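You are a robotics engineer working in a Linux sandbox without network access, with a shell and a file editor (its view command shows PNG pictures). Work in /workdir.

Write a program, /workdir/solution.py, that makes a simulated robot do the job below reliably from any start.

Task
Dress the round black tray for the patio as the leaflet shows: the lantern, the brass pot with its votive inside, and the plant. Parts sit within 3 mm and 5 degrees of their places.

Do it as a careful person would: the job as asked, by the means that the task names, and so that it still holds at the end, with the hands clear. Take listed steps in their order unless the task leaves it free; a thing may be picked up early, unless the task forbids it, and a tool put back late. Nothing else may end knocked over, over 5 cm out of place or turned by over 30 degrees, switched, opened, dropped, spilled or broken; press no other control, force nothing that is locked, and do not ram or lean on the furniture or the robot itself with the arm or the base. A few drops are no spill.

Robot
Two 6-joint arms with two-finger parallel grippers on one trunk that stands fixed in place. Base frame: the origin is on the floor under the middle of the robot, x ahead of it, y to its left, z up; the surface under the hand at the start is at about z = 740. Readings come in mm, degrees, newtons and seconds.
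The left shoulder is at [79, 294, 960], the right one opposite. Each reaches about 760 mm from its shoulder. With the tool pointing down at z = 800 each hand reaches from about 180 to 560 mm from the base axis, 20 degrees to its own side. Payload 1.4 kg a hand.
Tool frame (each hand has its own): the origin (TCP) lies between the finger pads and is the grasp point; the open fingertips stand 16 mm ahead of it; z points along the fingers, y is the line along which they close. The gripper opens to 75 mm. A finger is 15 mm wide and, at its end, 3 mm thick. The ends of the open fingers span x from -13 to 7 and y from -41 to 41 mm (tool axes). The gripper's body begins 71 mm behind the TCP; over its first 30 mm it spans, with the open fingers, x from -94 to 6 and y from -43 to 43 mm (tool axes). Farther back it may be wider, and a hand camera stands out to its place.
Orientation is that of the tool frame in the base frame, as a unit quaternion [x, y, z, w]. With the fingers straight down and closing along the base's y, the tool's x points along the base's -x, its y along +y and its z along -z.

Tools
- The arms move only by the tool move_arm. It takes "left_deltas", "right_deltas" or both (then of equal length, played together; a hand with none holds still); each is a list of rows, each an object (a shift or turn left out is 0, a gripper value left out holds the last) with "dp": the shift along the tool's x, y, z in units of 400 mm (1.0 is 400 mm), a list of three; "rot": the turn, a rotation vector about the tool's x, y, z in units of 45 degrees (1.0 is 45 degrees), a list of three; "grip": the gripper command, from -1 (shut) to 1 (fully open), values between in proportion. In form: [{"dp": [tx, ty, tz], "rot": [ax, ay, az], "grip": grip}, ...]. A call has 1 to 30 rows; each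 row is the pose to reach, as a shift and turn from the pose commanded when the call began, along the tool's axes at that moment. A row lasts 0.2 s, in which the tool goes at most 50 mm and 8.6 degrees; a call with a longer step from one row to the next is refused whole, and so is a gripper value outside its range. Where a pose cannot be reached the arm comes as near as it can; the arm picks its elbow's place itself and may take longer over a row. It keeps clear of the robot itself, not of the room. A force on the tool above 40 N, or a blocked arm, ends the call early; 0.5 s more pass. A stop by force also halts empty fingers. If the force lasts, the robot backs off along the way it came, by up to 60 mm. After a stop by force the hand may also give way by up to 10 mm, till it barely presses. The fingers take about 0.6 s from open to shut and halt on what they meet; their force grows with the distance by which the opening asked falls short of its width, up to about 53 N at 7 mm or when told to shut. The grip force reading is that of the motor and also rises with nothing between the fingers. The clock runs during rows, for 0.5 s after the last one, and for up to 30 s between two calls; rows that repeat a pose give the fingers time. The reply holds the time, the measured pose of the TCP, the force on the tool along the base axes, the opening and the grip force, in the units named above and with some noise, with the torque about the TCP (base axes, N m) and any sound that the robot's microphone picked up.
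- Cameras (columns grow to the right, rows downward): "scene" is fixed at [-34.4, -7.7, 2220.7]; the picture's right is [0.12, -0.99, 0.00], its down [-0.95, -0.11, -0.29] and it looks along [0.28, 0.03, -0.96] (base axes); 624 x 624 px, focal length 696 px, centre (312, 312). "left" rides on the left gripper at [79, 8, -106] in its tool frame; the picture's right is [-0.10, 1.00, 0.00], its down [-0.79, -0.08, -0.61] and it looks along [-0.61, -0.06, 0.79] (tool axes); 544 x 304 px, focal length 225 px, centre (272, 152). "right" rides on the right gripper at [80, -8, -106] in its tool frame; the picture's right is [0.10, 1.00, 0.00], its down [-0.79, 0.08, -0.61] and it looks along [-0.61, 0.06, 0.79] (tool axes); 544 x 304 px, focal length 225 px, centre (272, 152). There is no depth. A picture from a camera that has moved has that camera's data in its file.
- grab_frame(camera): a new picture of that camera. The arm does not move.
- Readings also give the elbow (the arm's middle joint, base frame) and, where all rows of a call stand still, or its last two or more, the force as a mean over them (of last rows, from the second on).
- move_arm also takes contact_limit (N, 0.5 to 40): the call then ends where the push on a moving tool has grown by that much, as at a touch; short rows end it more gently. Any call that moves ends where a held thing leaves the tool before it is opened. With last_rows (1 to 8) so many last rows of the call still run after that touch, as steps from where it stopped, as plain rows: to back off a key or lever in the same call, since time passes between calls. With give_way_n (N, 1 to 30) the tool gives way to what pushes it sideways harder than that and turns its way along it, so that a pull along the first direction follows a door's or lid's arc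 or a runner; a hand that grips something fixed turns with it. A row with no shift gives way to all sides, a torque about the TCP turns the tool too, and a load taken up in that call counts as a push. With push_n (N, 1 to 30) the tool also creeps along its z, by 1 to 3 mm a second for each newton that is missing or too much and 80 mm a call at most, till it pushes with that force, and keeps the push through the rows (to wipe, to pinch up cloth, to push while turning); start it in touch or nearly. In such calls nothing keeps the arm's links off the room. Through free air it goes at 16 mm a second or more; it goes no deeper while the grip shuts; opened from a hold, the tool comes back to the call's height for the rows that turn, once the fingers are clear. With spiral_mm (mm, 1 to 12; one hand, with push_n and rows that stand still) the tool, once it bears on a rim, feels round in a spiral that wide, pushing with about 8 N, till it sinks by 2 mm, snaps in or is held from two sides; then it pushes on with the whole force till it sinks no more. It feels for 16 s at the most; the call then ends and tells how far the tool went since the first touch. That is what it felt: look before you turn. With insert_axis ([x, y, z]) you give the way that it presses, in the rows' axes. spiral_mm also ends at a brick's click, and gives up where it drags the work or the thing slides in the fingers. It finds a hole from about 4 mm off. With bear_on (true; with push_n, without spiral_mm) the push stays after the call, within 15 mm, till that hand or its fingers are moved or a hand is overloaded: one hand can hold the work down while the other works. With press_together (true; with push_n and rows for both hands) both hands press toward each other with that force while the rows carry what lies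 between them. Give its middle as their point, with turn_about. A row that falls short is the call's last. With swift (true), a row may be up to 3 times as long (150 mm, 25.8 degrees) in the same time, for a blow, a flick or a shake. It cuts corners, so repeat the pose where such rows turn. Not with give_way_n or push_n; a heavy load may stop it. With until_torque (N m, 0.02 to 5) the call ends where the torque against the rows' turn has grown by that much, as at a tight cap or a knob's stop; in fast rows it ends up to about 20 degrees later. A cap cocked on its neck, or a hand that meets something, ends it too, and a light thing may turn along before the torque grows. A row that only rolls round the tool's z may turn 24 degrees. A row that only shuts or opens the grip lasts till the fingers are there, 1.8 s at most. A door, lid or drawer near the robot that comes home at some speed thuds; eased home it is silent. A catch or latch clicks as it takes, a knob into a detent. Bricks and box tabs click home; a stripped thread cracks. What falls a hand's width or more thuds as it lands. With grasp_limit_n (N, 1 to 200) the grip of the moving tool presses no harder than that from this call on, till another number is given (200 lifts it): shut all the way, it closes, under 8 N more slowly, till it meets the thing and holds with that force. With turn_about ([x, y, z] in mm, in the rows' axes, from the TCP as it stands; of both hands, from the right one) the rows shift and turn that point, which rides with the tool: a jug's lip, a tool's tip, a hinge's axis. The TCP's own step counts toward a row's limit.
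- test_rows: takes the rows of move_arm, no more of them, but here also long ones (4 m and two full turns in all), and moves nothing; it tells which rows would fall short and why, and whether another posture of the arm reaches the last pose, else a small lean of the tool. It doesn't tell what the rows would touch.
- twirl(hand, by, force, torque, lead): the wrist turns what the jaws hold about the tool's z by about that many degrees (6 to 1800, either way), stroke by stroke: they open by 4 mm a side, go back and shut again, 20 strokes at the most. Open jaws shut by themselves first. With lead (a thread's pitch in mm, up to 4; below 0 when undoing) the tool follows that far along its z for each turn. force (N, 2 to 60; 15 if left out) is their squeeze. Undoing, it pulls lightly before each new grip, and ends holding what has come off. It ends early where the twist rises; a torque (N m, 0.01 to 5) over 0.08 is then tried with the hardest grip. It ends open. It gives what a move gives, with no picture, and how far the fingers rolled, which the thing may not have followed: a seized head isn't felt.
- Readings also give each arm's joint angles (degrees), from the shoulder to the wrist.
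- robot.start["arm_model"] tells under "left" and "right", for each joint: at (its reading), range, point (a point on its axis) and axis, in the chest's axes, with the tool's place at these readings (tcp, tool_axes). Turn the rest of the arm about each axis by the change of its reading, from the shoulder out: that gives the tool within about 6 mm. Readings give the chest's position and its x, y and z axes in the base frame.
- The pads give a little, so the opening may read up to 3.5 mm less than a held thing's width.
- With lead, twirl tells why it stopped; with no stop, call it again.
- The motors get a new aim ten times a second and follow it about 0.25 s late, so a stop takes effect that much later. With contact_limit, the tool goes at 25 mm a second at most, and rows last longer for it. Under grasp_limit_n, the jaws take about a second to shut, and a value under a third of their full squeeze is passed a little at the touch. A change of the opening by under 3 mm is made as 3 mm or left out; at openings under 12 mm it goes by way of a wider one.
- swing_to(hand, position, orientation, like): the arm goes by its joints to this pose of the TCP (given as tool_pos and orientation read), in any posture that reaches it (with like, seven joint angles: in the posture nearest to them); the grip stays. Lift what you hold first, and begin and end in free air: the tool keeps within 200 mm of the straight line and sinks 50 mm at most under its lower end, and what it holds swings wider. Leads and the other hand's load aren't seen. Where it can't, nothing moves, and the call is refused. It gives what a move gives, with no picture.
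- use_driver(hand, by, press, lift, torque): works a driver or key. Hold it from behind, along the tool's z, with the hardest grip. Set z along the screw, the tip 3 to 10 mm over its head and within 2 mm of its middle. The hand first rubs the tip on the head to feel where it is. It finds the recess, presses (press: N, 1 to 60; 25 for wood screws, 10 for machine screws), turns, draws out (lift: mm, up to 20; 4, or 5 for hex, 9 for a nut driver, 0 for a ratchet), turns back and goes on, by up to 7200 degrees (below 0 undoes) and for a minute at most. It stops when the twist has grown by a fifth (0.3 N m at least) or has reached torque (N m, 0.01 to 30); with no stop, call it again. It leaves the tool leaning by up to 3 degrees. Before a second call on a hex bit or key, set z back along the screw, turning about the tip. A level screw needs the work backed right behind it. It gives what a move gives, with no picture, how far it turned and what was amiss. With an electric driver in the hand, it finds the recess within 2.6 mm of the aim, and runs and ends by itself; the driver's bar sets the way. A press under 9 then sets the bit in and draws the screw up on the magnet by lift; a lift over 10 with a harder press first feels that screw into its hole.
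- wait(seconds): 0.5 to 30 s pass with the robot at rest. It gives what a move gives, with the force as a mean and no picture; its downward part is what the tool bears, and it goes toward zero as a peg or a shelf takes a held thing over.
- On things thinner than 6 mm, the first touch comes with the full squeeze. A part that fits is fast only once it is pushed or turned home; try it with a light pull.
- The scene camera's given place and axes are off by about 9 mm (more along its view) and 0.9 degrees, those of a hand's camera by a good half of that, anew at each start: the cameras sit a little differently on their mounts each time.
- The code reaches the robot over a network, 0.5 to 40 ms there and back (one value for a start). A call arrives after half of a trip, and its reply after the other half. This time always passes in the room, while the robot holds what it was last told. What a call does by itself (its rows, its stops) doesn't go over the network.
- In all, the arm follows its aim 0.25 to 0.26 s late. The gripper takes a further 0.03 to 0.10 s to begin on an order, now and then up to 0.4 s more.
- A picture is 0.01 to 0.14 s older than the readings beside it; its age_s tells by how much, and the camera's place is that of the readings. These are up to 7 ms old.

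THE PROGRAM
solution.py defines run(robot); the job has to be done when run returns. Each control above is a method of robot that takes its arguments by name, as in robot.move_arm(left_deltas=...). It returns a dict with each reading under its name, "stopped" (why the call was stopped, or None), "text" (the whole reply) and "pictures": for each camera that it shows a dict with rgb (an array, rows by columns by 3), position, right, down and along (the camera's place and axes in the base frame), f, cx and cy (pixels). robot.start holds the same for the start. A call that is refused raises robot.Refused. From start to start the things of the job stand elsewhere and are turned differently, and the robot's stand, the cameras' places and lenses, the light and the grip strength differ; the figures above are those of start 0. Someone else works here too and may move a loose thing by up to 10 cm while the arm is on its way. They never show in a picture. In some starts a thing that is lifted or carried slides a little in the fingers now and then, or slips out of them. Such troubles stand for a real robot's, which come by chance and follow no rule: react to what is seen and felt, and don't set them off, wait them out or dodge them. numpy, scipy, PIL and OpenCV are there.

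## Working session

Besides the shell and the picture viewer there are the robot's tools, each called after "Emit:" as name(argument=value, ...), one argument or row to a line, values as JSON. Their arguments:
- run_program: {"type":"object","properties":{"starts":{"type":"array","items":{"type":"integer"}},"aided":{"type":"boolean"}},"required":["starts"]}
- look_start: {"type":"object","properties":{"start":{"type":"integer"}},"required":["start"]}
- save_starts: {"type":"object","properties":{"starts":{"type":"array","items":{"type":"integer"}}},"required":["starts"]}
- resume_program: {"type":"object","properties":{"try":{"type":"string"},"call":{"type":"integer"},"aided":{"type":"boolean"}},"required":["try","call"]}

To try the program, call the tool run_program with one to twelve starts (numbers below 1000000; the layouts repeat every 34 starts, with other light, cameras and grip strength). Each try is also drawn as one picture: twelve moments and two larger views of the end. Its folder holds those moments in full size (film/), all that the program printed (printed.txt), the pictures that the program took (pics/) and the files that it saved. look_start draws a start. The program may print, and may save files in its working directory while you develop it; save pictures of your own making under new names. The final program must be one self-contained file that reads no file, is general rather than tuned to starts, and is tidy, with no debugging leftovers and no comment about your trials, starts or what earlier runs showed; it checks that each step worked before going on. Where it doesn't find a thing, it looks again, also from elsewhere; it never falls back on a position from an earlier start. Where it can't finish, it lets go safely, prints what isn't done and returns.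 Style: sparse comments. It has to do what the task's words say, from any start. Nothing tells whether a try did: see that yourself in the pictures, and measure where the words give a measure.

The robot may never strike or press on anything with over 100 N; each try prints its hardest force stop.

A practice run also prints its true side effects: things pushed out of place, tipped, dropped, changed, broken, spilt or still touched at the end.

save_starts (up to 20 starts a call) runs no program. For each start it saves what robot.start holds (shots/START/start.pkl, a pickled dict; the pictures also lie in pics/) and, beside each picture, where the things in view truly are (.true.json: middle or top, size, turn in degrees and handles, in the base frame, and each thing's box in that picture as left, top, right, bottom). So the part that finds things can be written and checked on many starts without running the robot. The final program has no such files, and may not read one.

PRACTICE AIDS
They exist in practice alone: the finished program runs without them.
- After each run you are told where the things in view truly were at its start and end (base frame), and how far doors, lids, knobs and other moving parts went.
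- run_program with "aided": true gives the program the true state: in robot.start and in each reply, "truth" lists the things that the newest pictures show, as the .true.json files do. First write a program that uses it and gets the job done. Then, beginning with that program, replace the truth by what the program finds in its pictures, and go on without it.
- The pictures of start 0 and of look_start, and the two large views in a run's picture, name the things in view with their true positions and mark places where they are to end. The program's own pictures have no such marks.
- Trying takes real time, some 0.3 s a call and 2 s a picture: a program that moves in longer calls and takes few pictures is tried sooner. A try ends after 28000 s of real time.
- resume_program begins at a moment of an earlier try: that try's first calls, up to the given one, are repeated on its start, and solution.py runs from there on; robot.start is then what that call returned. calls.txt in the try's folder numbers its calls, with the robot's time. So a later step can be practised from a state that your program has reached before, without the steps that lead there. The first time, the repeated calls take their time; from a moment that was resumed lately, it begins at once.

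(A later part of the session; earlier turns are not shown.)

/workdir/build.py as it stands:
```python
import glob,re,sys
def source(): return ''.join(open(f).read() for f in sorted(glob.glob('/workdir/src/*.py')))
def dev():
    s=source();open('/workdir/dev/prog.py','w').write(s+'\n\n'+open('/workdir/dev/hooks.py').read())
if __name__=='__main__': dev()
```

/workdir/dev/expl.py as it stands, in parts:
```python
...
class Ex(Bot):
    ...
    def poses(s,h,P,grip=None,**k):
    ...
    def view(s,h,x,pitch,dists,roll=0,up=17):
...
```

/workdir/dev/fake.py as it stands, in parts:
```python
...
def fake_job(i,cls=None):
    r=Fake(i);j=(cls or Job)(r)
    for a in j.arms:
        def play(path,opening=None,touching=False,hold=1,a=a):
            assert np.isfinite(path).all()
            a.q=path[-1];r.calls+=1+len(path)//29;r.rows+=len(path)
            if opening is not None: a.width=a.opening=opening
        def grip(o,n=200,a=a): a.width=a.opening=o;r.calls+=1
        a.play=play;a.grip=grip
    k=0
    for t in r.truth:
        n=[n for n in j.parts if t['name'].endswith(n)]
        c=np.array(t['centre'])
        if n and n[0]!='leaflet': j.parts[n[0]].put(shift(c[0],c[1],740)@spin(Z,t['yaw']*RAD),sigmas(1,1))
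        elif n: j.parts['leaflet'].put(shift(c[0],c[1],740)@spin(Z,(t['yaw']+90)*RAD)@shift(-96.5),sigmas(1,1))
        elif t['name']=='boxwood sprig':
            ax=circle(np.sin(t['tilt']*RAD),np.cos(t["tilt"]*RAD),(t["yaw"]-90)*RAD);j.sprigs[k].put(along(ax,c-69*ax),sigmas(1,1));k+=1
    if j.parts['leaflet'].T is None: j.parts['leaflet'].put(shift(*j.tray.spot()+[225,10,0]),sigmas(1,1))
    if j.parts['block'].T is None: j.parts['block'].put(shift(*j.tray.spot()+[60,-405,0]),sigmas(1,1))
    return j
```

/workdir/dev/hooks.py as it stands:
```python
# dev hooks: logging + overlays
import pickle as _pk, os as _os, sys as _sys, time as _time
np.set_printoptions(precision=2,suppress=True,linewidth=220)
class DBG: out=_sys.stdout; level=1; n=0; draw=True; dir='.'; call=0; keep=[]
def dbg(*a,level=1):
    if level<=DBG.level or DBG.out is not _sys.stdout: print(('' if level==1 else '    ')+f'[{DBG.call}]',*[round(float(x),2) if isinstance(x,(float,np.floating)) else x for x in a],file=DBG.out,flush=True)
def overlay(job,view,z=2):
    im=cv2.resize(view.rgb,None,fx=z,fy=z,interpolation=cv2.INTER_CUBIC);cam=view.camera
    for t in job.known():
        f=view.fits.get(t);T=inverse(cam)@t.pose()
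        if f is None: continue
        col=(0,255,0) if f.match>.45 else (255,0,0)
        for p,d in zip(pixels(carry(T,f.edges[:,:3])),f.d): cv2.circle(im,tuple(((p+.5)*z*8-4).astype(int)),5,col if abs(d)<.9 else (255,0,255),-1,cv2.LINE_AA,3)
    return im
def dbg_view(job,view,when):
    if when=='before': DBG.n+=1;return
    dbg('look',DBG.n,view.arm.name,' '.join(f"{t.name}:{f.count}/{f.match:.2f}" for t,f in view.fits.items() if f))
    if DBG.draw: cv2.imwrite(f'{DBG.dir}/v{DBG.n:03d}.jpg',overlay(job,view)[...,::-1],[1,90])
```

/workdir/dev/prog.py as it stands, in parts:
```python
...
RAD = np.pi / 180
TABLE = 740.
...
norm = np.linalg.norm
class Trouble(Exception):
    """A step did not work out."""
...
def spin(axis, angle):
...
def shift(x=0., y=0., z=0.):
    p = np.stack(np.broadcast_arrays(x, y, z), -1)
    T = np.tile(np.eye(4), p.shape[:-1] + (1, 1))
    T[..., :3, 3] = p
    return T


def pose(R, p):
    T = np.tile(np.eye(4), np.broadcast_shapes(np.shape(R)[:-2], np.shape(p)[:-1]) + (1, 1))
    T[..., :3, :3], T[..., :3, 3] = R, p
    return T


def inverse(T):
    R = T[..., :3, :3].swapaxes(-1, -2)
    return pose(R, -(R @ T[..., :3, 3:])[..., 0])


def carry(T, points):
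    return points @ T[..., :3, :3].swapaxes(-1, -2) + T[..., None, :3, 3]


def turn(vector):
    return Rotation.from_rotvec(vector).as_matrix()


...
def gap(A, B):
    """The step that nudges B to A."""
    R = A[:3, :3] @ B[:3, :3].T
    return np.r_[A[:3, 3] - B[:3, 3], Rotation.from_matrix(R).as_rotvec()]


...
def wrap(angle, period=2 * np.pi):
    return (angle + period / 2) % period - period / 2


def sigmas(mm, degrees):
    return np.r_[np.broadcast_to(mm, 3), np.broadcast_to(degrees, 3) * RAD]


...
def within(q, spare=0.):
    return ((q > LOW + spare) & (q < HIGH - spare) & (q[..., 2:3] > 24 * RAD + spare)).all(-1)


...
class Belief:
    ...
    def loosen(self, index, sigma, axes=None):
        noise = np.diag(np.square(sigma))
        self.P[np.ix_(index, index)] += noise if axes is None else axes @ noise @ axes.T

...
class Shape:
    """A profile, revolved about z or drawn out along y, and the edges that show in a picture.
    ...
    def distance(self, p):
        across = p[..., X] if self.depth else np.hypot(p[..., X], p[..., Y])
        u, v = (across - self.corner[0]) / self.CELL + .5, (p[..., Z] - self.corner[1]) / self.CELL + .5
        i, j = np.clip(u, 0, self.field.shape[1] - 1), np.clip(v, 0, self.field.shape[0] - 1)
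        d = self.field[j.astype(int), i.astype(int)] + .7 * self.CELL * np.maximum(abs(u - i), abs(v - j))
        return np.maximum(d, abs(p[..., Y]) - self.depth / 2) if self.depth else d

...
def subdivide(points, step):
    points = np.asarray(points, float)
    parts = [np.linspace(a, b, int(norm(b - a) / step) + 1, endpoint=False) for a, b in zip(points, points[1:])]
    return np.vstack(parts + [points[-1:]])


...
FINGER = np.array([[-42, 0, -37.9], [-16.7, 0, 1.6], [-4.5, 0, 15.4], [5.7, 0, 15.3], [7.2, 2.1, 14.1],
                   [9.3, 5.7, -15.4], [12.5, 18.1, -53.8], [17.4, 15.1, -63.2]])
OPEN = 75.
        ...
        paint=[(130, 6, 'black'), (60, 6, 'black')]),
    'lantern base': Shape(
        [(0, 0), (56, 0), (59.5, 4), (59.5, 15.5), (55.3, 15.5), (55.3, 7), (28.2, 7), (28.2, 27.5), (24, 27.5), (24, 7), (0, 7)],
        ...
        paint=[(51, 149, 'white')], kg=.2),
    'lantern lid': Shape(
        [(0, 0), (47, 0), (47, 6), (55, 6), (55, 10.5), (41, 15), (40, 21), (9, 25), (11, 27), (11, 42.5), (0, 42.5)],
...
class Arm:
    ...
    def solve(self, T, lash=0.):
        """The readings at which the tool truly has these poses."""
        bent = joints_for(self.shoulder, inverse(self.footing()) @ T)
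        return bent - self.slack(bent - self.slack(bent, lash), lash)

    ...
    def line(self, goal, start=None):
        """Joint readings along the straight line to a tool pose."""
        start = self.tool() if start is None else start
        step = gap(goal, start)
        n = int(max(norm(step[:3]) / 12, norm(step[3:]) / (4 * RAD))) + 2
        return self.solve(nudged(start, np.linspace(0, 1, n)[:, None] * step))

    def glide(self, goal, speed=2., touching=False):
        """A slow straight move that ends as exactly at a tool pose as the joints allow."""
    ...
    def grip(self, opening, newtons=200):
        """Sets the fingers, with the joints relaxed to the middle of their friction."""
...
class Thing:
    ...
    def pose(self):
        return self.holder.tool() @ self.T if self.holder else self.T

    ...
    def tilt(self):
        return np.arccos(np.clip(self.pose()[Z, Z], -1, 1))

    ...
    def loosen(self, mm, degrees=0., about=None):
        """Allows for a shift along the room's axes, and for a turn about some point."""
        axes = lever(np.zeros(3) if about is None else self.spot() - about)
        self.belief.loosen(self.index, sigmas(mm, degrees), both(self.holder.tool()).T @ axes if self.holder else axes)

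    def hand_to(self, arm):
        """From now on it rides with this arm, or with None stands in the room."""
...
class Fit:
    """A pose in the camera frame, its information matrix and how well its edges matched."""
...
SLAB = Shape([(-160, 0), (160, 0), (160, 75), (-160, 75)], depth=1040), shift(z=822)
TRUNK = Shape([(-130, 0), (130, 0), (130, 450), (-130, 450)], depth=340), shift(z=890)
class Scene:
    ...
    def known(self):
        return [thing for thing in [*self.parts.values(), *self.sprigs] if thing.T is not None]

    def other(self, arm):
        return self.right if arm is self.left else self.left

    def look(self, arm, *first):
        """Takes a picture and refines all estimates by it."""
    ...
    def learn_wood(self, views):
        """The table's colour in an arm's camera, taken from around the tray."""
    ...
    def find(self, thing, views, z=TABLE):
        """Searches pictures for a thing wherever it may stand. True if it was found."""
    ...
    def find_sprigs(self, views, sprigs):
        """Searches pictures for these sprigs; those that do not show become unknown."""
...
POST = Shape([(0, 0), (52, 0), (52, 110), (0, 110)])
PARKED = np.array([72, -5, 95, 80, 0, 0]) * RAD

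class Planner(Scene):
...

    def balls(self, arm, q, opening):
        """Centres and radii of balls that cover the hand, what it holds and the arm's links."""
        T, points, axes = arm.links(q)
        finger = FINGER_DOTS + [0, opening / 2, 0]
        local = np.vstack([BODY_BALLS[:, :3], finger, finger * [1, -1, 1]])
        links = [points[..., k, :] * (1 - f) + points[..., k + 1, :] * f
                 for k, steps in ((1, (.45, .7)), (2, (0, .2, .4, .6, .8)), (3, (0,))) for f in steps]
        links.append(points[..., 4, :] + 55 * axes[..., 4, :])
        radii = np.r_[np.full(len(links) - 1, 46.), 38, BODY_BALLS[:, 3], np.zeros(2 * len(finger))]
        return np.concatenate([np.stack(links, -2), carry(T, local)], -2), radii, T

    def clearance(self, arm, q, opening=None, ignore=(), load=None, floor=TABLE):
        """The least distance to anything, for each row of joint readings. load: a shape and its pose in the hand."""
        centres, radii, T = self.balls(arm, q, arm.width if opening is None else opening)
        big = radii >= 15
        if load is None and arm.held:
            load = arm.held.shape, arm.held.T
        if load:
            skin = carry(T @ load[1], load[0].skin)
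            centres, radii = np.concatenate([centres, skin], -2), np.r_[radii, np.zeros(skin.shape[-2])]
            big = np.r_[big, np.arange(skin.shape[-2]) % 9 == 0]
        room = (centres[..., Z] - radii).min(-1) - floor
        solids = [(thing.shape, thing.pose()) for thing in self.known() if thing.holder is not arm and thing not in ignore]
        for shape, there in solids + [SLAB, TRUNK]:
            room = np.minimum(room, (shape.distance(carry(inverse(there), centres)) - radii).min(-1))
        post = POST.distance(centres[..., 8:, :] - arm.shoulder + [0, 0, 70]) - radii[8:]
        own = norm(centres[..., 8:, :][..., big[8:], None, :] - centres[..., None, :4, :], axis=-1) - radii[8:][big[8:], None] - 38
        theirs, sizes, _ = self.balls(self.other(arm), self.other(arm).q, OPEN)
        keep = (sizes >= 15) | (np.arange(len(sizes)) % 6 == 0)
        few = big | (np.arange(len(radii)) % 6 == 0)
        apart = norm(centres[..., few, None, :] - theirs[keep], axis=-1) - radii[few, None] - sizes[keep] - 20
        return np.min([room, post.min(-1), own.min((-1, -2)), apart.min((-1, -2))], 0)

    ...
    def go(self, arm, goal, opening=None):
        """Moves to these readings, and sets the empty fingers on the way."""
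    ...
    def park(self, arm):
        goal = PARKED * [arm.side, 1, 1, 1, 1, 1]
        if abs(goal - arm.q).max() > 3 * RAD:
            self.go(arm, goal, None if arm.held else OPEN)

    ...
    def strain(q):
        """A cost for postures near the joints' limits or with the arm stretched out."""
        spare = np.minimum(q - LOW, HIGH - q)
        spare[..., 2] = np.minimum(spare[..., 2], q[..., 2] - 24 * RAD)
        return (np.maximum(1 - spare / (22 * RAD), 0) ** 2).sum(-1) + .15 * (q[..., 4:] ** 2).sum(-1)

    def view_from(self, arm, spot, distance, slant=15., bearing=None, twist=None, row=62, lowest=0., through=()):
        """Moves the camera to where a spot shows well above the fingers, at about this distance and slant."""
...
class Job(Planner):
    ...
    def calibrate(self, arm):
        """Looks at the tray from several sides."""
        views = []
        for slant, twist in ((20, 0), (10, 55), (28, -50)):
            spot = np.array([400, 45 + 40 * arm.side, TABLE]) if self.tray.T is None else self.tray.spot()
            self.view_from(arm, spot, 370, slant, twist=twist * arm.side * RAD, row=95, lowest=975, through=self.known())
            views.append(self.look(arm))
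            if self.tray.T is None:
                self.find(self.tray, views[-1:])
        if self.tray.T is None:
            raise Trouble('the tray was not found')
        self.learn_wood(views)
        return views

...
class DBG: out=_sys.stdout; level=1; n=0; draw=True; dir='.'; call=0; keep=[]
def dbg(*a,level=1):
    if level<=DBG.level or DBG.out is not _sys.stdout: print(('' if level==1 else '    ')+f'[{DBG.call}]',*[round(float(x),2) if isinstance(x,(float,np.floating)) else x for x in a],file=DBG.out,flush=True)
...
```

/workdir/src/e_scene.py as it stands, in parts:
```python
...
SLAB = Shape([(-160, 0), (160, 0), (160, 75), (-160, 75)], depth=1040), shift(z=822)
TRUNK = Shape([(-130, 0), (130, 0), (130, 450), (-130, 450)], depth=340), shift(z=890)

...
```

View /workdir/pics/a.png

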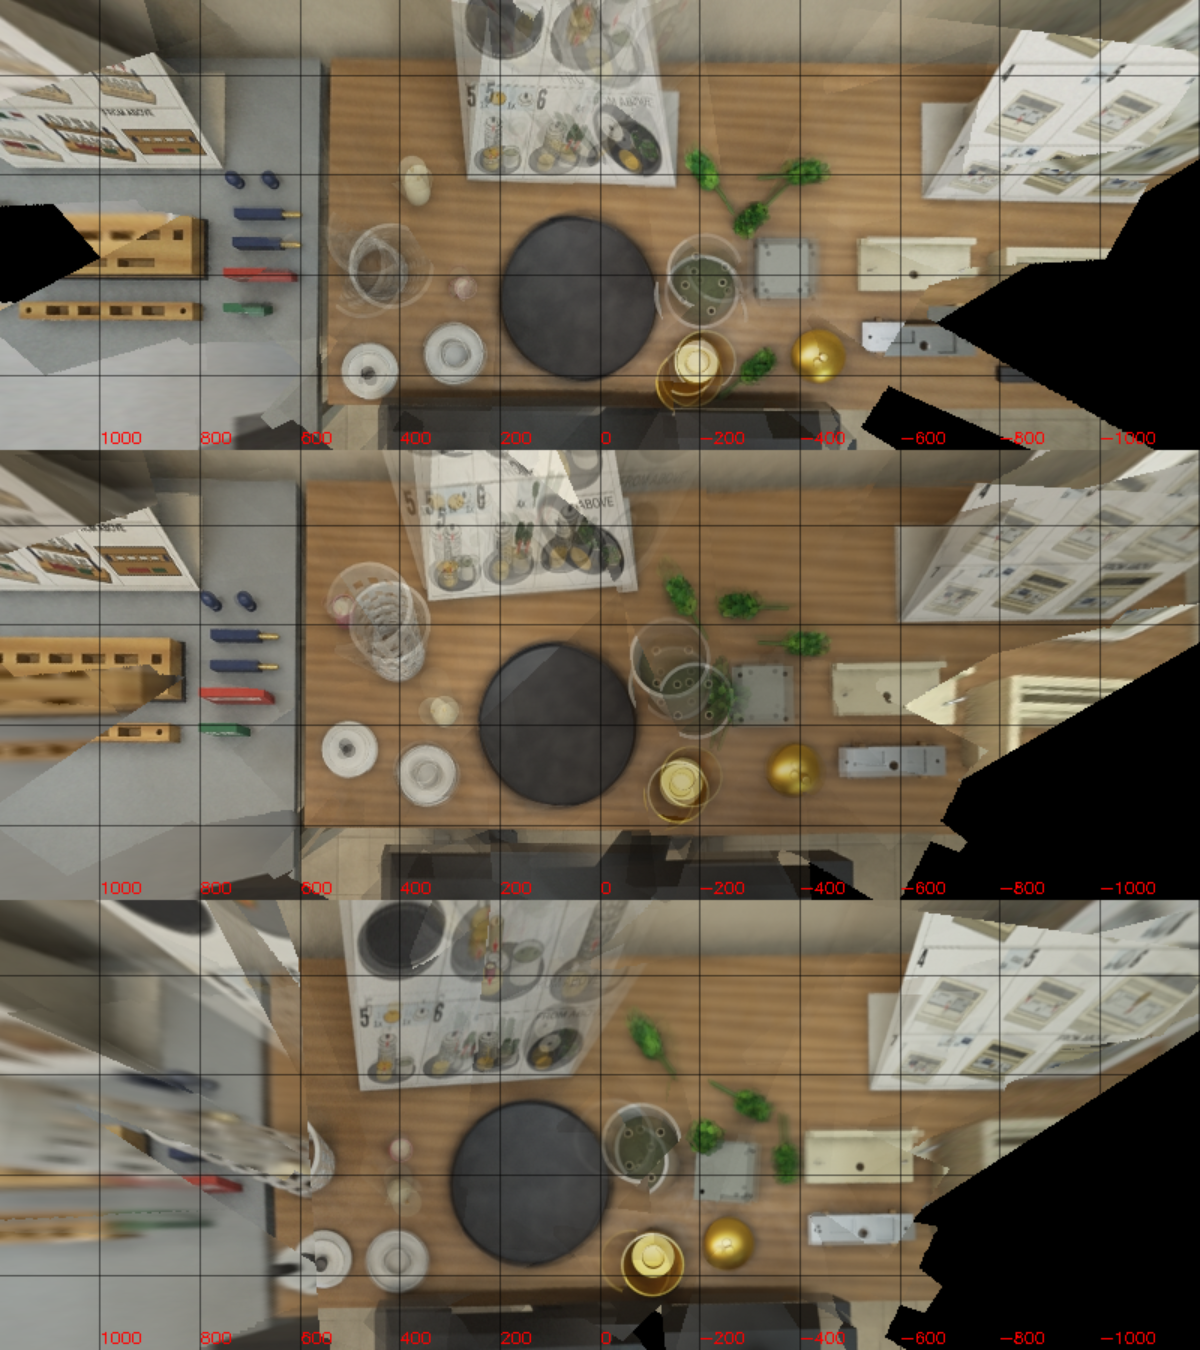

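```bash
cd /workdir && python - <<'E'
s=open('src/f_plan.py').read()
s=s.replace("""PARKED =""","""LOW_ZONE = Shape([(-150, 0), (170, 0), (170, 38), (-150, 38)], depth=500)
TALL_ZONE = Shape([(0, 0), (300, 0), (300, 300), (0, 300)], depth=500)
PARKED =""")
s=s.replace("""        for shape, there in solids + [SLAB, TRUNK]:""","""        for shape, there in solids + self.fixtures():""")
s=s.replace("""    def balls(self""","""    def fixtures(self):
        \"\"\"The robot's own stand, and the neighbours' stretches of the table.\"\"\"
        zones = [] if self.tray.T is None else [(LOW_ZONE, 0, 800), (TALL_ZONE, 190, 920)]
        return [SLAB, TRUNK] + [(zone, shift(*self.tray.spot() + [x, y * side, 0])) for zone, x, y in zones for side in (1, -1)]

    def balls(self""")
open('src/f_plan.py','w').write(s)
E
git mv 2>/dev/null; mv src/g_job.py src/i_job.py
cat > src/g_hands.py <<'E'


# ---------------------------------------------------------------- handling

# radius of the wall that is pinched (0: across the middle), width, heights of fingertips and top, squeeze
HOLDS = {'planter': (53.7, 5.2, 80.5, 97, 200), 'pot': (50.5, 4, 38, 61.5, 200), 'sleeve': (51.1, 5.8, 124, 149.5, 200),
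         'lantern base': (0, 56.4, 10.5, 27.5, 35), 'votive': (0, 40, 21, 43.5, 20), 'candle': (0, 46, 52, 90, 25),
         'pot lid': (0, 16, 29, 44.5, 35), 'lantern lid': (0, 22, 27.5, 42.5, 35)}
PITCHES = np.array([-15, 0, 8, 16, 24, 32, 40, 48]) * RAD
AROUND = spin(Z, np.arange(0, 360, 10) * RAD)


def grasps(name):
    """Tool poses for holding a part, in its frame, and how much each is to be avoided."""
    wall, width, tips, top, _ = HOLDS[name]
    found = []
    for pitch, side in itertools.product(PITCHES, (1, -1) if wall else (0,)):
        T = spin(Y, np.pi - pitch)
        pad = carry(T, np.vstack([subdivide(FINGER[:5] * [1, 0, 1], 1), subdivide(FINGER[4:7] * [1, 0, 1], 1)]))
        lift = tips - pad[:, Z].min()
        inside = pad[pad[:, Z] + lift < top, X]
        middle = (inside.min() + inside.max()) / 2 if wall else carry(T, np.array([[-1., 0, 7]]))[0, X]
        found.append((shift(-middle, side * (wall - (np.ptp(inside) ** 2 / 16 / wall if wall else 0)), lift) @ T,
                      ((pitch - 13 * RAD) / (30 * RAD)) ** 2))
    return found


class Seat:
    """Where a part belongs: on its host, so far down inside a rim, and to be brought in from so high."""

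    def __init__(self, host, x, y, z, depth=0., clear=0.):
        self.host, self.offset, self.depth, self.clear = host, np.array([x, y, z]), depth, max(clear, depth)

    def spot(self):
        return self.host.spot() + self.offset


class Hands(Planner):
    """Picking parts up and setting them down."""

    @staticmethod
    def sighted(view, thing):
        fit = view.fits.get(thing)
        return bool(fit and fit.match > .5)

    def stand_cost(self, arm, tools, rise, opening, thing):
        """How awkward it is to come straight down to each of these tool poses."""
        q = arm.solve(shift(z=np.array([0, rise / 2, rise]))[:, None] @ tools)
        cost = np.where(within(q, 2 * RAD).all(0), self.strain(q[0]) + .3 * self.strain(q[2]), np.inf)
        for k in np.array_split(np.flatnonzero(np.isfinite(cost)), len(cost) // 40 + 1):
            if len(k):
                room = self.clearance(arm, q[:, k], opening, [thing], False, TABLE - 6).min(0)
                cost[k] += np.where(room > 1.5, np.maximum(1 - room / 20, 0) ** 2 * 5, np.inf)
        return cost

    def turns_on(self, thing, seat):
        return shift(*seat.spot()) @ (AROUND[::9] if thing is self.planter and seat.host is self.tray else AROUND)

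    def choose(self, thing, seat, arms):
        """The arm and the grasp that suit both the thing's place and its seat."""
        _, width, tips, top, _ = HOLDS[thing.name]
        options = []
        for arm, (grasp, dislike) in itertools.product(arms, grasps(thing.name)):
            turned = AROUND @ grasp
            taking = self.stand_cost(arm, thing.pose() @ turned, top - tips + 25, min(width + 26, OPEN), thing)
            if np.isfinite(taking).any():
                leaving = self.stand_cost(arm, shift(*seat.spot()) @ turned, max(seat.clear + 14, top - tips + 12), width + 10, thing)
                leaving = np.tile(leaving.reshape(4, -1).min(0), 4) if len(self.turns_on(thing, seat)) == 4 else leaving.min()
                cost = taking + 1.5 * leaving + dislike
                options.append((cost.min(), arm, turned[cost.argmin()], dislike))
        cost, arm, grasp, dislike = min(options, key=lambda option: option[0], default=(np.inf, None, None, 0))
        if not np.isfinite(cost):
            raise Trouble(f'no grasp suits the {thing.name}')
        dbg('choose', thing.name, arm.name, cost, 'pitch', np.arcsin(-grasp[2, 0]) / RAD)
        return arm, grasp

    def take(self, arm, thing, grasp):
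        _, width, tips, top, newtons = HOLDS[thing.name]
        depth, start = top - tips, thing.spot()
        self.go(arm, arm.solve(shift(z=depth + 25) @ thing.pose() @ grasp), min(width + 26, OPEN))
        for height in (depth + 4, 0):
            if not self.sighted(self.look(arm, thing), thing) or norm(thing.spot() - start) > 20:
                raise Trouble(f'the {thing.name} is not where it was')
            arm.glide(shift(z=height) @ thing.pose() @ grasp, 3.)
        dbg('at grasp', gap(arm.tool(), thing.pose() @ grasp) / sigmas(1, 1))
        arm.grip(0, newtons)
        dbg('gripped', thing.name, arm.width)
        if not max(width - 6, 1) < arm.width < width + 9:
            raise Trouble(f'the {thing.name} is not in the fingers')
        thing.loosen((2, 2, .7), (1.5, 1.5, 3))
        self.look(arm, thing)
        thing.hand_to(arm)
        arm.glide(shift(z=20) @ arm.tool(), 3., touching=True)
        thing.loosen(.6, 2, arm.tool()[:3, 3])
        self.look(arm, thing)
        dbg('lifted', thing.name, arm.width, gap(thing.T, inverse(grasp)) / sigmas(1, 1))

    def aim(self, arm, tool, spot, square):
        """The tool pose near this one in which the held thing stands upright on a spot."""
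        now = tool @ arm.held.T
        R = turn(np.cross(now[:3, 2], [0, 0, 1])) @ now[:3, :3]
        if square:
            R = turn([0, 0, -wrap(np.arctan2(R[1, 0], R[0, 0]), np.pi / 2)]) @ R
        return pose(R, spot) @ inverse(arm.held.T)

    def lower(self, arm, thing, seat):
        """Brings the held part down on its seat, looking on the way."""
        _, width, tips, top, _ = HOLDS[thing.name]
        tools = self.turns_on(thing, seat) @ inverse(thing.T)
        cost = self.stand_cost(arm, tools, max(seat.clear + 14, top - tips + 12), width + 10, thing)
        cost += .1 * np.nan_to_num(abs(arm.solve(tools) - arm.q)[:, 5])
        if not np.isfinite(cost).any():
            raise Trouble(f'the {thing.name} cannot be brought to its place')
        tool, square = tools[cost.argmin()], len(tools) == 4
        self.go(arm, arm.solve(shift(z=seat.depth + 30) @ tool))
        thing.loosen(.3, .7, arm.tool()[:3, 3])
        for height in (seat.depth + 14, seat.depth + 4, -1):
            self.look(arm, seat.host, thing)
            dbg('over', thing.name, thing.spot() - seat.spot(), thing.tilt() / RAD)
            arm.glide(self.aim(arm, tool, seat.spot() + [0, 0, height], square), 1.2, touching=height < 0)
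        thing.loosen(.3, .7, arm.tool()[:3, 3])
        self.look(arm, seat.host, thing)
        dbg('down', thing.name, thing.spot() - seat.spot(), thing.tilt() / RAD)

    def let_go(self, arm, thing):
        _, width, tips, top, _ = HOLDS[thing.name]
        thing.hand_to(None)
        arm.grip(min(width + 12, OPEN))
        thing.loosen(1.5, 1.5)
        arm.glide(shift(z=top - tips + 12) @ arm.tool(), 4.)
        self.look(arm, thing)
E
cat > src/i_job.py <<'E'


# ---------------------------------------------------------------- the job

FLOOR = 6.


class Job(Hands):

    def __init__(self, robot):
        super().__init__(robot)
        tray, pot, base, sleeve = (self.parts[name] for name in ('tray', 'pot', 'lantern base', 'sleeve'))
        self.seats = {'planter': Seat(tray, 8.2, -84.9, FLOOR), 'pot': Seat(tray, -76.5, 35.8, FLOOR),
                      'lantern base': Seat(tray, 69.9, 48.1, FLOOR),
                      'votive': Seat(pot, 0, 0, 4.5, 7.5, 57), 'candle': Seat(base, 0, 0, 7, 20.5),
                      'sleeve': Seat(base, 0, 0, 7, 8.5, 90),
                      'pot lid': Seat(pot, 0, 0, 56.5, 5), 'lantern lid': Seat(sleeve, 0, 0, 143.5, 6)}

    def survey(self, arm, spots, distance=400):
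        views = []
        for x, y, slant in spots:
            self.view_from(arm, np.array([x, y, TABLE]), distance, slant, row=75, lowest=990, through=self.known())
            views.append(self.look(arm))
        return views

    def calibrate(self, arm):
        """Looks at the tray from several sides."""
        views = []
        for slant, twist in ((20, 0), (10, 55), (28, -50)):
            spot = np.array([400, 45 + 40 * arm.side, TABLE]) if self.tray.T is None else self.tray.spot()
            self.view_from(arm, spot, 370, slant, twist=twist * arm.side * RAD, row=95, lowest=975, through=self.known())
            views.append(self.look(arm))
            if self.tray.T is None:
                self.find(self.tray, views[-1:])
        if self.tray.T is None:
            raise Trouble('the tray was not found')
        self.learn_wood(views)
        return views

    def explore(self):
        self.park(self.right)
        views = []
        for arm in self.arms:
            near = self.calibrate(arm)
            s = arm.side
            views += near[:1] + self.survey(arm, ((660, 150 * s, 30), (630, 380 * s + 40, 25), (440, 440 * s + 40, 5), (430, 240 * s + 40, 5), (270, 360 * s + 40, 0)))
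            self.park(arm)
        for name in ('leaflet', 'planter', 'sleeve', 'pot', 'lantern base', 'lantern lid', 'pot lid', 'candle', 'votive', 'block'):
            self.find(self.parts[name], views)
        self.find_sprigs(views[len(views) // 2:], self.sprigs)

    def fit_part(self, name):
        thing, seat = self.parts[name], self.seats[name]
        arm, grasp = self.choose(thing, seat, self.arms)
        self.park(self.other(arm))
        self.view_from(arm, thing.spot() + [0, 0, thing.shape.height], 210, 20, through=[thing])
        self.look(arm, thing)
        self.take(arm, thing, grasp)
        self.lower(arm, thing, seat)
        self.let_go(arm, thing)
        dbg('placed', name, thing.spot() - seat.spot(), thing.tilt() / RAD)
E
python - <<'E'
s=open('/workdir/src/f_plan.py').read()
s=s.replace("if load is None and arm.held:","if load is None and arm.held:")
open('/workdir/src/f_plan.py','w').write(s)
s=open('/workdir/dev/fake.py').read()
s=s.replace("def grip(o,n=200,a=a): a.width=a.opening=o;r.calls+=1","def grip(o,n=200,a=a):\n            near=min(j.known(),key=lambda t:np.linalg.norm((t.pose()@[0,0,t.shape.height,1])[:3]-a.tool()[:3,3])+100*(t.name not in HOLDS))\n            a.opening=o;a.width=o or HOLDS[near.name][1];r.calls+=1")
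s=s.replace("    return j","""    def look(arm,*a):
        class V: fits={t:Fit(None,None,100,1) for t in j.known()}
        r.calls+=1;return V
    j.look=look
    for a in j.arms: a.q=PARKED*[a.side,1,1,1,1,1]
    return j""")
open('/workdir/dev/fake.py','w').write(s)
E
cat > t14.py <<'E'
import sys,time;sys.path.insert(0,'/workdir/dev')
import build;build.dev()
from fake import *
import prog
DBG.level=0
for i in eval(sys.argv[1]):
    j=fake_job(i);t=time.time();o=''
    ch=j.choose
    def choose(*a):
        global o
        arm,g=ch(*a);o+=f' {a[0].name[:2]}{a[0].name[-1]}:{arm.name[0]}{np.arcsin(-g[2,0])/RAD:.0f}';return arm,g
    j.choose=choose
    for n in j.seats:
        try: j.fit_part(n)
        except Trouble as e:
            o+=f' [{n}: {e}]'
            if j.parts[n].holder: j.parts[n].hand_to(None)
            j.parts[n].T=shift(*j.seats[n].spot())
            for a in j.arms: a.q=PARKED*[a.side,1,1,1,1,1]
    print(i,j.robot.calls,j.robot.rows,round(time.time()-t),o,flush=True)
E
timeout 550 python t14.py "range(0,12)"
```

```text
0 124 646 8  plr:r0 [pot: no grasp suits the pot] lae:l0 [lantern base: no free way for the left arm] voe:l32 cae:l8 sle:l16 [pot lid: no grasp suits the pot lid] lad:l-15
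1 147 764 16  plr:r40 pot:r32 [pot: no free way for the right arm] lae:l8 voe:l8 cae:l16 sle:l24 [sleeve: no free way for the left arm] pod:r48 [pot lid: no free way for the right arm] lad:l24
2 115 609 5  plr:r16 [pot: no grasp suits the pot] lae:l0 [votive: no grasp suits the votive] cae:l0 sle:l32 [pot lid: no grasp suits the pot lid] lad:l32
3 135 706 4  plr:r8 [pot: no grasp suits the pot] lae:l8 voe:l32 cae:l16 sle:l24 [pot lid: no grasp suits the pot lid] lad:l16
4 149 801 14  plr:r16 pot:r0 [pot: no free way for the right arm] lae:l24 voe:l0 [votive: no free way for the left arm] cae:l24 sle:l40 [sleeve: no free way for the left arm] pod:r40 lad:l48
5 136 667 4  plr:r8 [pot: no grasp suits the pot] lae:l8 voe:l8 cae:l16 sle:l24 [pot lid: no grasp suits the pot lid] lad:l16
6 102 517 8  plr:r16 [pot: no grasp suits the pot] lae:l0 [votive: no grasp suits the votive] cae:l0 sle:l16 [sleeve: no free way for the left arm] [pot lid: no grasp suits the pot lid] lad:l24
7 136 722 6  plr:r32 [pot: no grasp suits the pot] lae:l8 voe:l32 cae:l16 sle:l16 [pot lid: no grasp suits the pot lid] lad:l16
8 137 733 5  plr:r48 [pot: no grasp suits the pot] lae:l8 voe:l24 cae:l16 sle:l16 [pot lid: no grasp suits the pot lid] lad:l16
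9 124 608 6  plr:r16 [pot: no grasp suits the pot] lae:l8 voe:l0 [votive: no free way for the left arm] cae:l8 sle:l40 [pot lid: no grasp suits the pot lid] lad:l24
10 133 612 16  plr:r16 pot:r0 [pot: no free way for the right arm] lae:l16 voe:l0 [votive: no free way for the left arm] cae:l24 sle:l32 [sleeve: no free way for the left arm] pod:r-15 [pot lid: no free way for the right arm] lad:l32
11 112 577 12  plr:r16 [pot: no grasp suits the pot] lae:l0 [votive: no grasp suits the votive] cae:l0 sle:l32 [sleeve: no free way for the left arm] pod:r-15 [pot lid: no free way for the right arm] lad:l40
```

```bash
cd /workdir && cat > t18.py <<'E'
import sys,time;sys.path.insert(0,'/workdir/dev')
import build;build.dev()
from fake import *
DBG.level=0
def why(self,arm,q,opening,ignore=(),load=None):
    centres, radii, T = self.balls(arm, q, opening)
    if load is not None:
        skin = carry(T @ load[1], load[0].skin);centres=np.vstack([centres,skin]);radii=np.r_[radii,np.zeros(len(skin))]
    o={}
    for n,(shape,there) in [(t.name,(t.shape,t.pose())) for t in self.known() if t not in ignore]+list(enumerate(self.fixtures())):
        d=shape.distance(carry(inverse(there), centres)) - radii;o[n]=(round(d.min()),int(d.argmin()))
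    d=POST.distance(centres[..., 8:, :] - arm.shoulder + [0, 0, 70]) - radii[8:];o['post']=(round(d.min()),int(d.argmin()+8))
    own = norm(centres[8:,None,:] - centres[None, :4, :], axis=-1) - radii[8:, None] - 38;o['own']=(round(own.min()),int(own.min(1).argmin()+8))
    return {k:v for k,v in o.items() if v[0]<20}
if __name__=='__main__':
  j=fake_job(int(sys.argv[1]));name=sys.argv[2];thing=j.parts[name];seat=j.seats[name];arm=j.right
  j.planter.T=shift(*j.seats['planter'].spot())
  for g,d in grasps(name):
    for nm,at,rise in(('take',thing.pose(),45),('leave',shift(*seat.spot()),35)):
        tools=at@AROUND@g;q=arm.solve(shift(z=np.array([0,rise]))[:,None]@tools);ok=within(q,2*RAD).all(0)
        c=j.clearance(arm,q[0,ok],30,[thing],False,734) if ok.any() else []
        print(round(np.arcsin(-g[2,0])/RAD),nm,ok.sum(),(c.max(),q[0,ok][c.argmax()]/RAD,why(j,arm,q[0,ok][c.argmax()],30,[thing])) if len(c) else '')
E
python t18.py 0 pot | head -20;python t18.py 3 pot | head -20
```

```text
-15 take 26 (np.float64(43.42027902770565), array([ 11.1 ,  11.25, 145.35,  24.19,  15.33,  89.07]), {})
-15 leave 16 (np.float64(-7.0), array([ 51.11,  49.6 ,  78.4 ,  48.67,  15.63, 101.53]), {'planter': (1, 145), 1: (-7, 1)})
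-15 take 26 (np.float64(21.57830810546875), array([ 23.44,  22.23, 130.02,  43.19,  -1.84,  -8.38]), {})
-15 leave 15 (np.float64(-4.9341100341050605), array([50.78, 52.21, 73.84, 65.31, 10.59, 39.64]), {'planter': (-3, 9), 1: (-5, 0)})
0 take 24 (np.float64(33.92100321999027), array([ 19.22,   6.65, 145.19,  28.67,   0.33, 107.22]), {})
0 leave 23 (np.float64(-16.0), array([ 55.78,  51.14,  71.32,  57.14,   0.83, 105.78]), {1: (-16, 1)})
0 take 25 (np.float64(20.800841791666087), array([ 26.04,  11.  , 139.76,  29.65,   0.44, -25.96]), {})
0 leave 24 (np.float64(-16.0), array([56.11, 51.92, 69.84, 57.83,  0.84, -3.9 ]), {'planter': (13, 143), 1: (-16, 1)})
8 take 24 (np.float64(24.990788398320277), array([ 26.28,   8.51, 141.24,  32.7 ,  -7.38, 104.4 ]), {})
8 leave 23 (np.float64(-20.0), array([ 58.29,  53.13,  66.32,  62.66,  -6.81, 108.42]), {1: (-20, 1)})
8 take 23 (np.float64(20.474490495751283), array([ 29.26,   7.95, 141.94,  25.57,   6.91, -52.43]), {})
8 leave 22 (np.float64(-22.476547216042235), array([ 57.93,  34.28, 100.38,  42.01,  -6.62,  67.77]), {'planter': (17, 127), 0: (-21, 27), 1: (-22, 1)})
16 take 22 (np.float64(11.187659970219784), array([ 31.51,  10.31, 138.56,  37.05, -14.67, 110.18]), {1: (11, 4)})
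16 leave 23 (np.float64(-23.5), array([ 60.82,  56.22,  60.09,  69.06, -14.19, 111.49]), {1: (-24, 1)})
16 take 22 (np.float64(30.554262178533975), array([ 23.08,   2.65, 147.83,  19.17,  12.49, -47.73]), {})
16 leave 22 (np.float64(-19.93472948327303), array([ 56.84,  33.7 , 101.53,  29.96,  -6.39,  26.14]), {'planter': (13, 129), 0: (6, 27), 1: (-20, 1)})
24 take 20 (np.float64(2.188939258106565), array([ 38.73,  12.32, 136.64,  38.7 , -22.51, 108.12]), {1: (2, 4)})
24 leave 21 (np.float64(-22.0), array([ 58.26,  33.69, 101.52,  45.32,  25.06, -91.92]), {0: (16, 81), 1: (-22, 2)})
24 take 21 (np.float64(36.037694526896615), array([ 18.36,  -0.65, 152.33,  13.85,  19.6 , -51.05]), {})
24 leave 22 (np.float64(-17.0), array([ 55.43,  32.73, 104.88,  17.84,   2.63,  -3.84]), {'planter': (2, 143), 1: (-17, 2)})
-15 take 25 (np.float64(43.42016087703473), array([ 15.06,  30.17, 116.04,  34.6 ,  15.39,  87.99]), {})
-15 leave 5 (np.float64(-35.5), array([ 66.44,  60.8 ,  56.41,  66.55, -13.58, -73.08]), {1: (-36, 1)})
-15 take 25 (np.float64(43.42045539220533), array([ 13.11,  29.49, 117.79,  45.45,   9.08,  35.12]), {})
-15 leave 5 (np.float64(-3.4669590938627977), array([49.55, 50.48, 76.78, 49.85, 15.69, 99.92]), {'planter': (-2, 80), 1: (-3, 1)})
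0 take 24 (np.float64(35.14201056275385), array([ 20.36,  26.64, 116.9 ,  36.73,   0.35, 103.36]), {})
0 leave 7 (np.float64(-23.5), array([  58.7 ,   50.76,   71.95,   56.85,    0.86, -111.3 ]), {1: (-24, 1)})
0 take 24 (np.float64(36.174621301268445), array([ 19.67,  25.75, 118.34,  36.19,   0.34,   2.67]), {})
0 leave 7 (np.float64(-8.248399107087437), array([53.12, 52.62, 68.6 , 58.4 ,  0.81, 93.11]), {'planter': (18, 80), 1: (-8, 0)})
8 take 23 (np.float64(25.745211612920116), array([ 23.91,  27.44, 114.12,  41.05,  -7.31, 107.05]), {})
8 leave 9 (np.float64(-18.0), array([  57.35,   52.93,   66.71,   61.72,    8.73, -102.8 ]), {1: (-18, 1)})
8 take 23 (np.float64(33.92836210074461), array([ 19.83,  19.65, 126.41,  26.16,  -0.06,   2.85]), {})
8 leave 10 (np.float64(-9.996899505194108), array([53.72, 53.65, 65.44, 58.22, -6.94, 73.59]), {1: (-10, 0)})
16 take 22 (np.float64(18.638287961338563), array([  26.56,   11.71,  136.74,   34.97,   16.32, -100.88]), {1: (19, 4)})
16 leave 13 (np.float64(-12.686084632118224), array([  54.72,   55.19,   62.19,   66.6 ,   16.38, -105.93]), {1: (-13, 0)})
16 take 22 (np.float64(34.68171957259655), array([ 19.99,  17.22, 130.04,  17.51,   5.  , -16.3 ]), {})
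16 leave 13 (np.float64(-7.705363703489127), array([52.71, 52.55, 67.61, 45.69, -7.86, 31.87]), {'planter': (12, 127), 1: (-8, 0)})
24 take 21 (np.float64(26.737047900948596), array([ 23.36,  11.53, 137.68,  32.87,  24.56, -94.  ]), {})
24 leave 15 (np.float64(-10.287914188401544), array([ 53.06,  54.8 ,  63.47,  64.49,  24.83, -97.64]), {1: (-10, 0)})
24 take 21 (np.float64(37.469098687078144), array([ 18.94,  18.85, 128.5 ,  16.14,  18.08, -45.38]), {})
24 leave 15 (np.float64(-5.5456113056753225), array([51.01, 52.48, 69.28, 33.74,  4.39, -7.91]), {'planter': (2, 143), 1: (-6, 0)})
```

```bash
cd /workdir && python - <<'E'
import pickle,numpy as np,cv2
out=[]
for i in (19,30,28,1):
    p=pickle.load(open(f'shots/{i}/start.pkl','rb'))['pictures']['scene'];im=p['rgb'].copy()
    R=np.array([p['right'],p['down'],p['along']])
    def px(X): v=R@(np.array(X,float)-p['position']);return tuple((v[:2]/v[2]*p['f']+[p['cx'],p['cy']]).astype(int).tolist())
    y=130*np.sign(p['position'][1])
    for z in range(900,1401,100): cv2.line(im,px((-100,y,z)),px((200,y,z)),(255,0,0),1)
    for x in range(-100,201,100): cv2.line(im,px((x,y,900)),px((x,y,1400)),(255,0,0) if x else (255,255,0),1)
    out.append(im)
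cv2.imwrite('pics/a.png',np.vstack([np.hstack(out[:2]),np.hstack(out[2:])])[...,::-1])
E
```

```text
(no output)
```

View /workdir/pics/a.png

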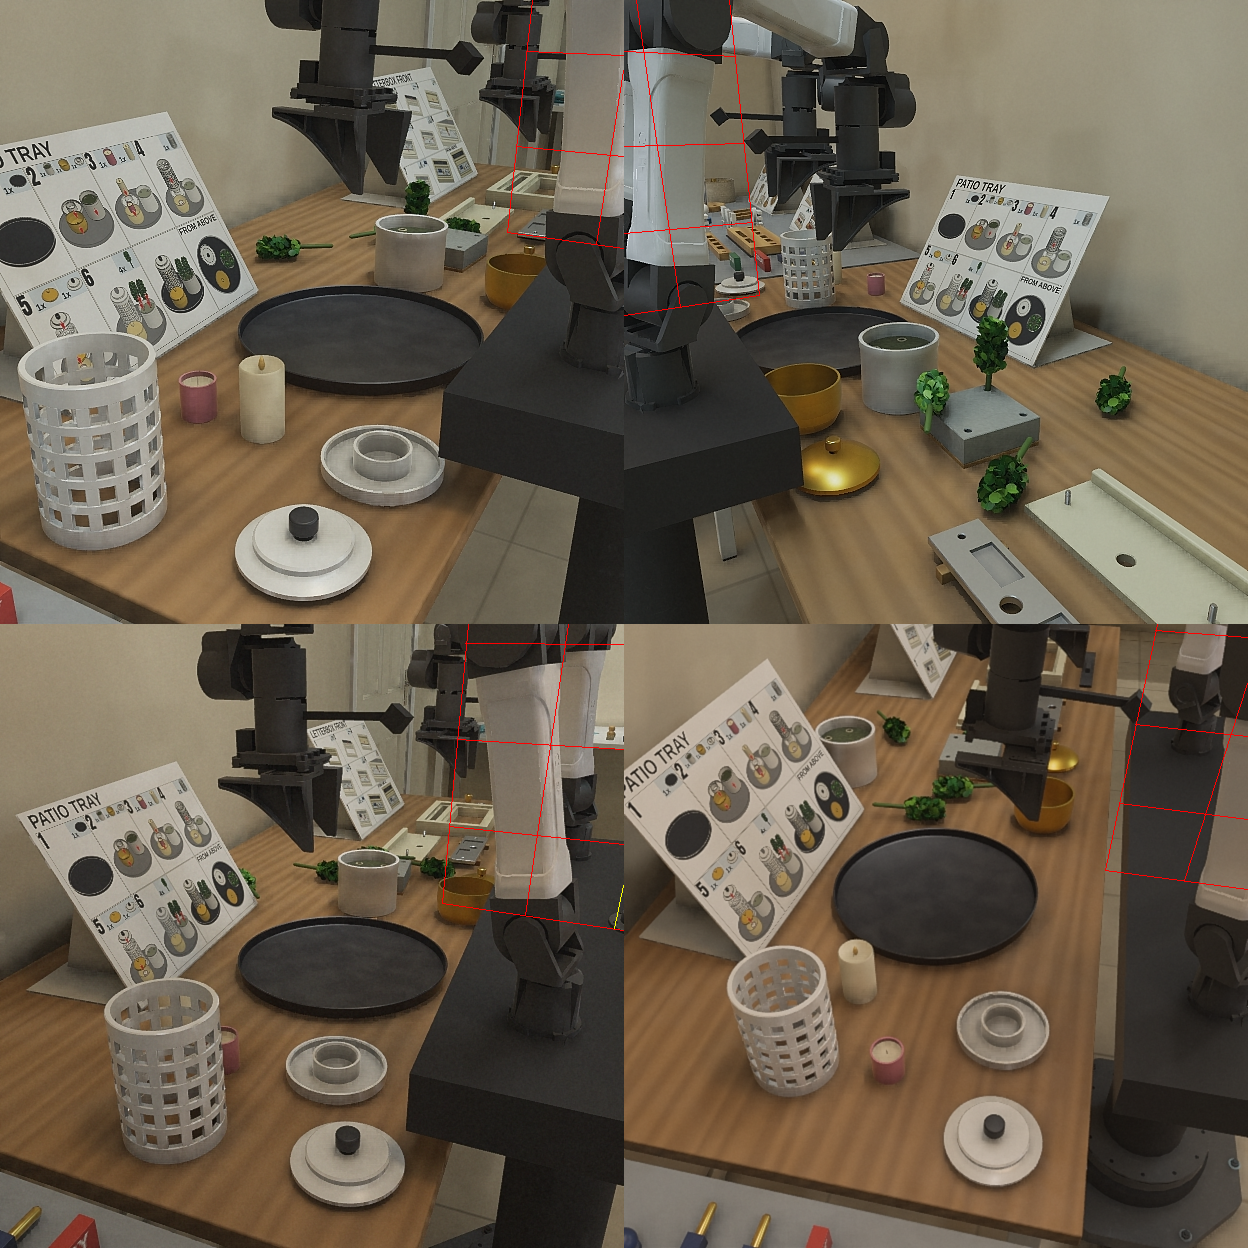

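```bash
cd /workdir && sed -i 's/TRUNK = Shape(\[(-130, 0), (130, 0), (130, 450), (-130, 450)\], depth=340), shift(z=890)/TRUNK = Shape([(-130, 0), (50, 0), (50, 550), (-130, 550)], depth=280), shift(z=890)/' src/e_scene.py && (timeout 570 python t14.py "range(0,17)" > /tmp/a.txt & timeout 570 python t14.py "range(17,34)" > /tmp/b.txt; wait; cat /tmp/a.txt /tmp/b.txt)
```

```text
0 163 900 6  plr:r16 pot:r8 lae:r32 [votive: no grasp suits the votive] cae:l16 sle:l16 pod:r32 lad:l-15
1 150 794 8  plr:r40 pot:r16 lae:r40 [votive: no grasp suits the votive] cae:l16 sle:l24 [sleeve: no free way for the left arm] pod:r16 lad:l32
2 175 960 9  plr:r16 pot:r8 lae:r32 voe:r24 cae:l16 sle:l16 [sleeve: no free way for the left arm] pod:r-15 lad:l48
3 159 890 4  plr:r16 pot:r16 [lantern base: no grasp suits the lantern base] voe:l32 cae:l16 sle:l24 pod:l40 lad:l16
4 147 759 8  plr:r16 pot:r8 lae:r32 [votive: no grasp suits the votive] cae:l24 sle:l40 [sleeve: no free way for the left arm] pod:r16 lad:l48
5 159 840 4  plr:r16 pot:r16 [lantern base: no grasp suits the lantern base] voe:l8 cae:l16 sle:l24 pod:l48 lad:l16
6 162 903 5  plr:r16 pot:r8 lae:r32 [votive: no grasp suits the votive] cae:l0 sle:l16 pod:r32 lad:l16
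7 184 1035 5  plr:r16 pot:r16 lae:l48 voe:l32 cae:l16 sle:l16 pod:l32 lad:l16
8 162 915 5  plr:r16 pot:r8 [lantern base: no grasp suits the lantern base] voe:l24 cae:l16 sle:l16 pod:r32 lad:l16
9 162 859 5  plr:r16 pot:r16 lae:r40 [votive: no grasp suits the votive] cae:l16 sle:l40 pod:r40 lad:l16
10 148 748 8  plr:r16 pot:r8 lae:r40 [votive: no grasp suits the votive] cae:l24 sle:l32 [sleeve: no free way for the left arm] pod:r16 lad:l48
11 150 761 9  plr:r16 pot:r8 lae:r16 [votive: no grasp suits the votive] cae:l16 sle:l24 [sleeve: no free way for the left arm] pod:r16 lad:l24
12 160 898 5  plr:r16 pot:r24 [lantern base: no grasp suits the lantern base] voe:l8 cae:l48 sle:l24 pod:l32 lad:l16
13 150 807 8  plr:r16 pot:r8 [lantern base: no grasp suits the lantern base] voe:l24 cae:l16 sle:l16 [sleeve: no free way for the left arm] pod:r16 lad:l24
14 149 762 8  plr:r16 pot:r16 lae:r32 [votive: no grasp suits the votive] cae:l16 sle:l24 [sleeve: no free way for the left arm] pod:r8 lad:l32
15 163 928 8  plr:r16 pot:r8 lae:r40 [votive: no grasp suits the votive] cae:l16 sle:l16 pod:r32 lad:l16
16 186 1029 6  plr:r16 pot:r16 lae:r48 voe:l16 cae:l16 sle:l32 pod:r48 lad:l24
17 173 980 8  plr:r16 pot:r8 lae:r48 [lantern base: no free way for the right arm] voe:l8 cae:l16 sle:l16 pod:r32 lad:l16
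18 148 762 8  plr:r16 pot:r8 lae:r40 [votive: no grasp suits the votive] cae:l16 sle:l24 [sleeve: no free way for the left arm] pod:r16 lad:l32
19 187 1045 6  plr:r16 pot:r16 lae:l48 voe:l8 cae:l16 sle:l16 pod:l32 lad:l16
20 149 765 8  plr:r16 pot:r8 lae:r32 [votive: no grasp suits the votive] cae:l16 sle:l16 [sleeve: no free way for the left arm] pod:r8 lad:l-15
21 174 980 9  plr:r16 pot:r16 lae:r48 voe:l32 cae:l32 sle:l24 [sleeve: no free way for the left arm] pod:r16 lad:l32
22 188 1053 5  plr:r16 pot:r16 lae:l48 voe:l16 cae:l16 sle:l16 pod:r32 lad:l16
23 148 762 8  plr:r16 pot:r16 lae:r48 [votive: no grasp suits the votive] cae:l32 sle:l24 [sleeve: no free way for the left arm] pod:r16 lad:l32
24 162 905 5  plr:r16 pot:r8 lae:r40 [votive: no grasp suits the votive] cae:l16 sle:l24 pod:r40 lad:l16
25 150 777 8  plr:r16 pot:r8 lae:r16 [votive: no grasp suits the votive] cae:l8 sle:l16 [sleeve: no free way for the left arm] pod:r8 lad:l-15
26 148 760 8  plr:r16 pot:r8 lae:r40 [votive: no grasp suits the votive] cae:l16 sle:l24 [sleeve: no free way for the left arm] pod:r16 lad:l32
27 160 865 5  plr:r16 pot:r8 lae:r16 voe:r24 cae:l24 sle:l24 [pot lid: no grasp suits the pot lid] lad:l16
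28 163 929 5  plr:r16 pot:r8 lae:r40 [votive: no grasp suits the votive] cae:l16 sle:l16 pod:r32 lad:l16
29 175 982 8  plr:r16 pot:r8 lae:r24 [lantern base: no free way for the right arm] voe:l8 cae:l16 sle:l16 pod:r24 lad:l16
30 161 898 7  plr:r16 pot:r8 [lantern base: no grasp suits the lantern base] voe:l8 cae:l16 sle:l16 pod:l48 lad:l16
31 159 840 5  plr:r16 pot:r16 [lantern base: no grasp suits the lantern base] voe:l8 cae:l16 sle:l16 pod:l40 lad:l16
32 124 605 8  plr:r16 pot:r16 lae:r32 [votive: no grasp suits the votive] cae:l16 sle:l32 [sleeve: no free way for the left arm] pod:r8 [lantern lid: no grasp suits the lantern lid]
33 174 956 9  plr:r16 pot:r16 lae:l48 voe:l8 cae:l24 sle:l24 [sleeve: no free way for the left arm] pod:r16 lad:l32
```

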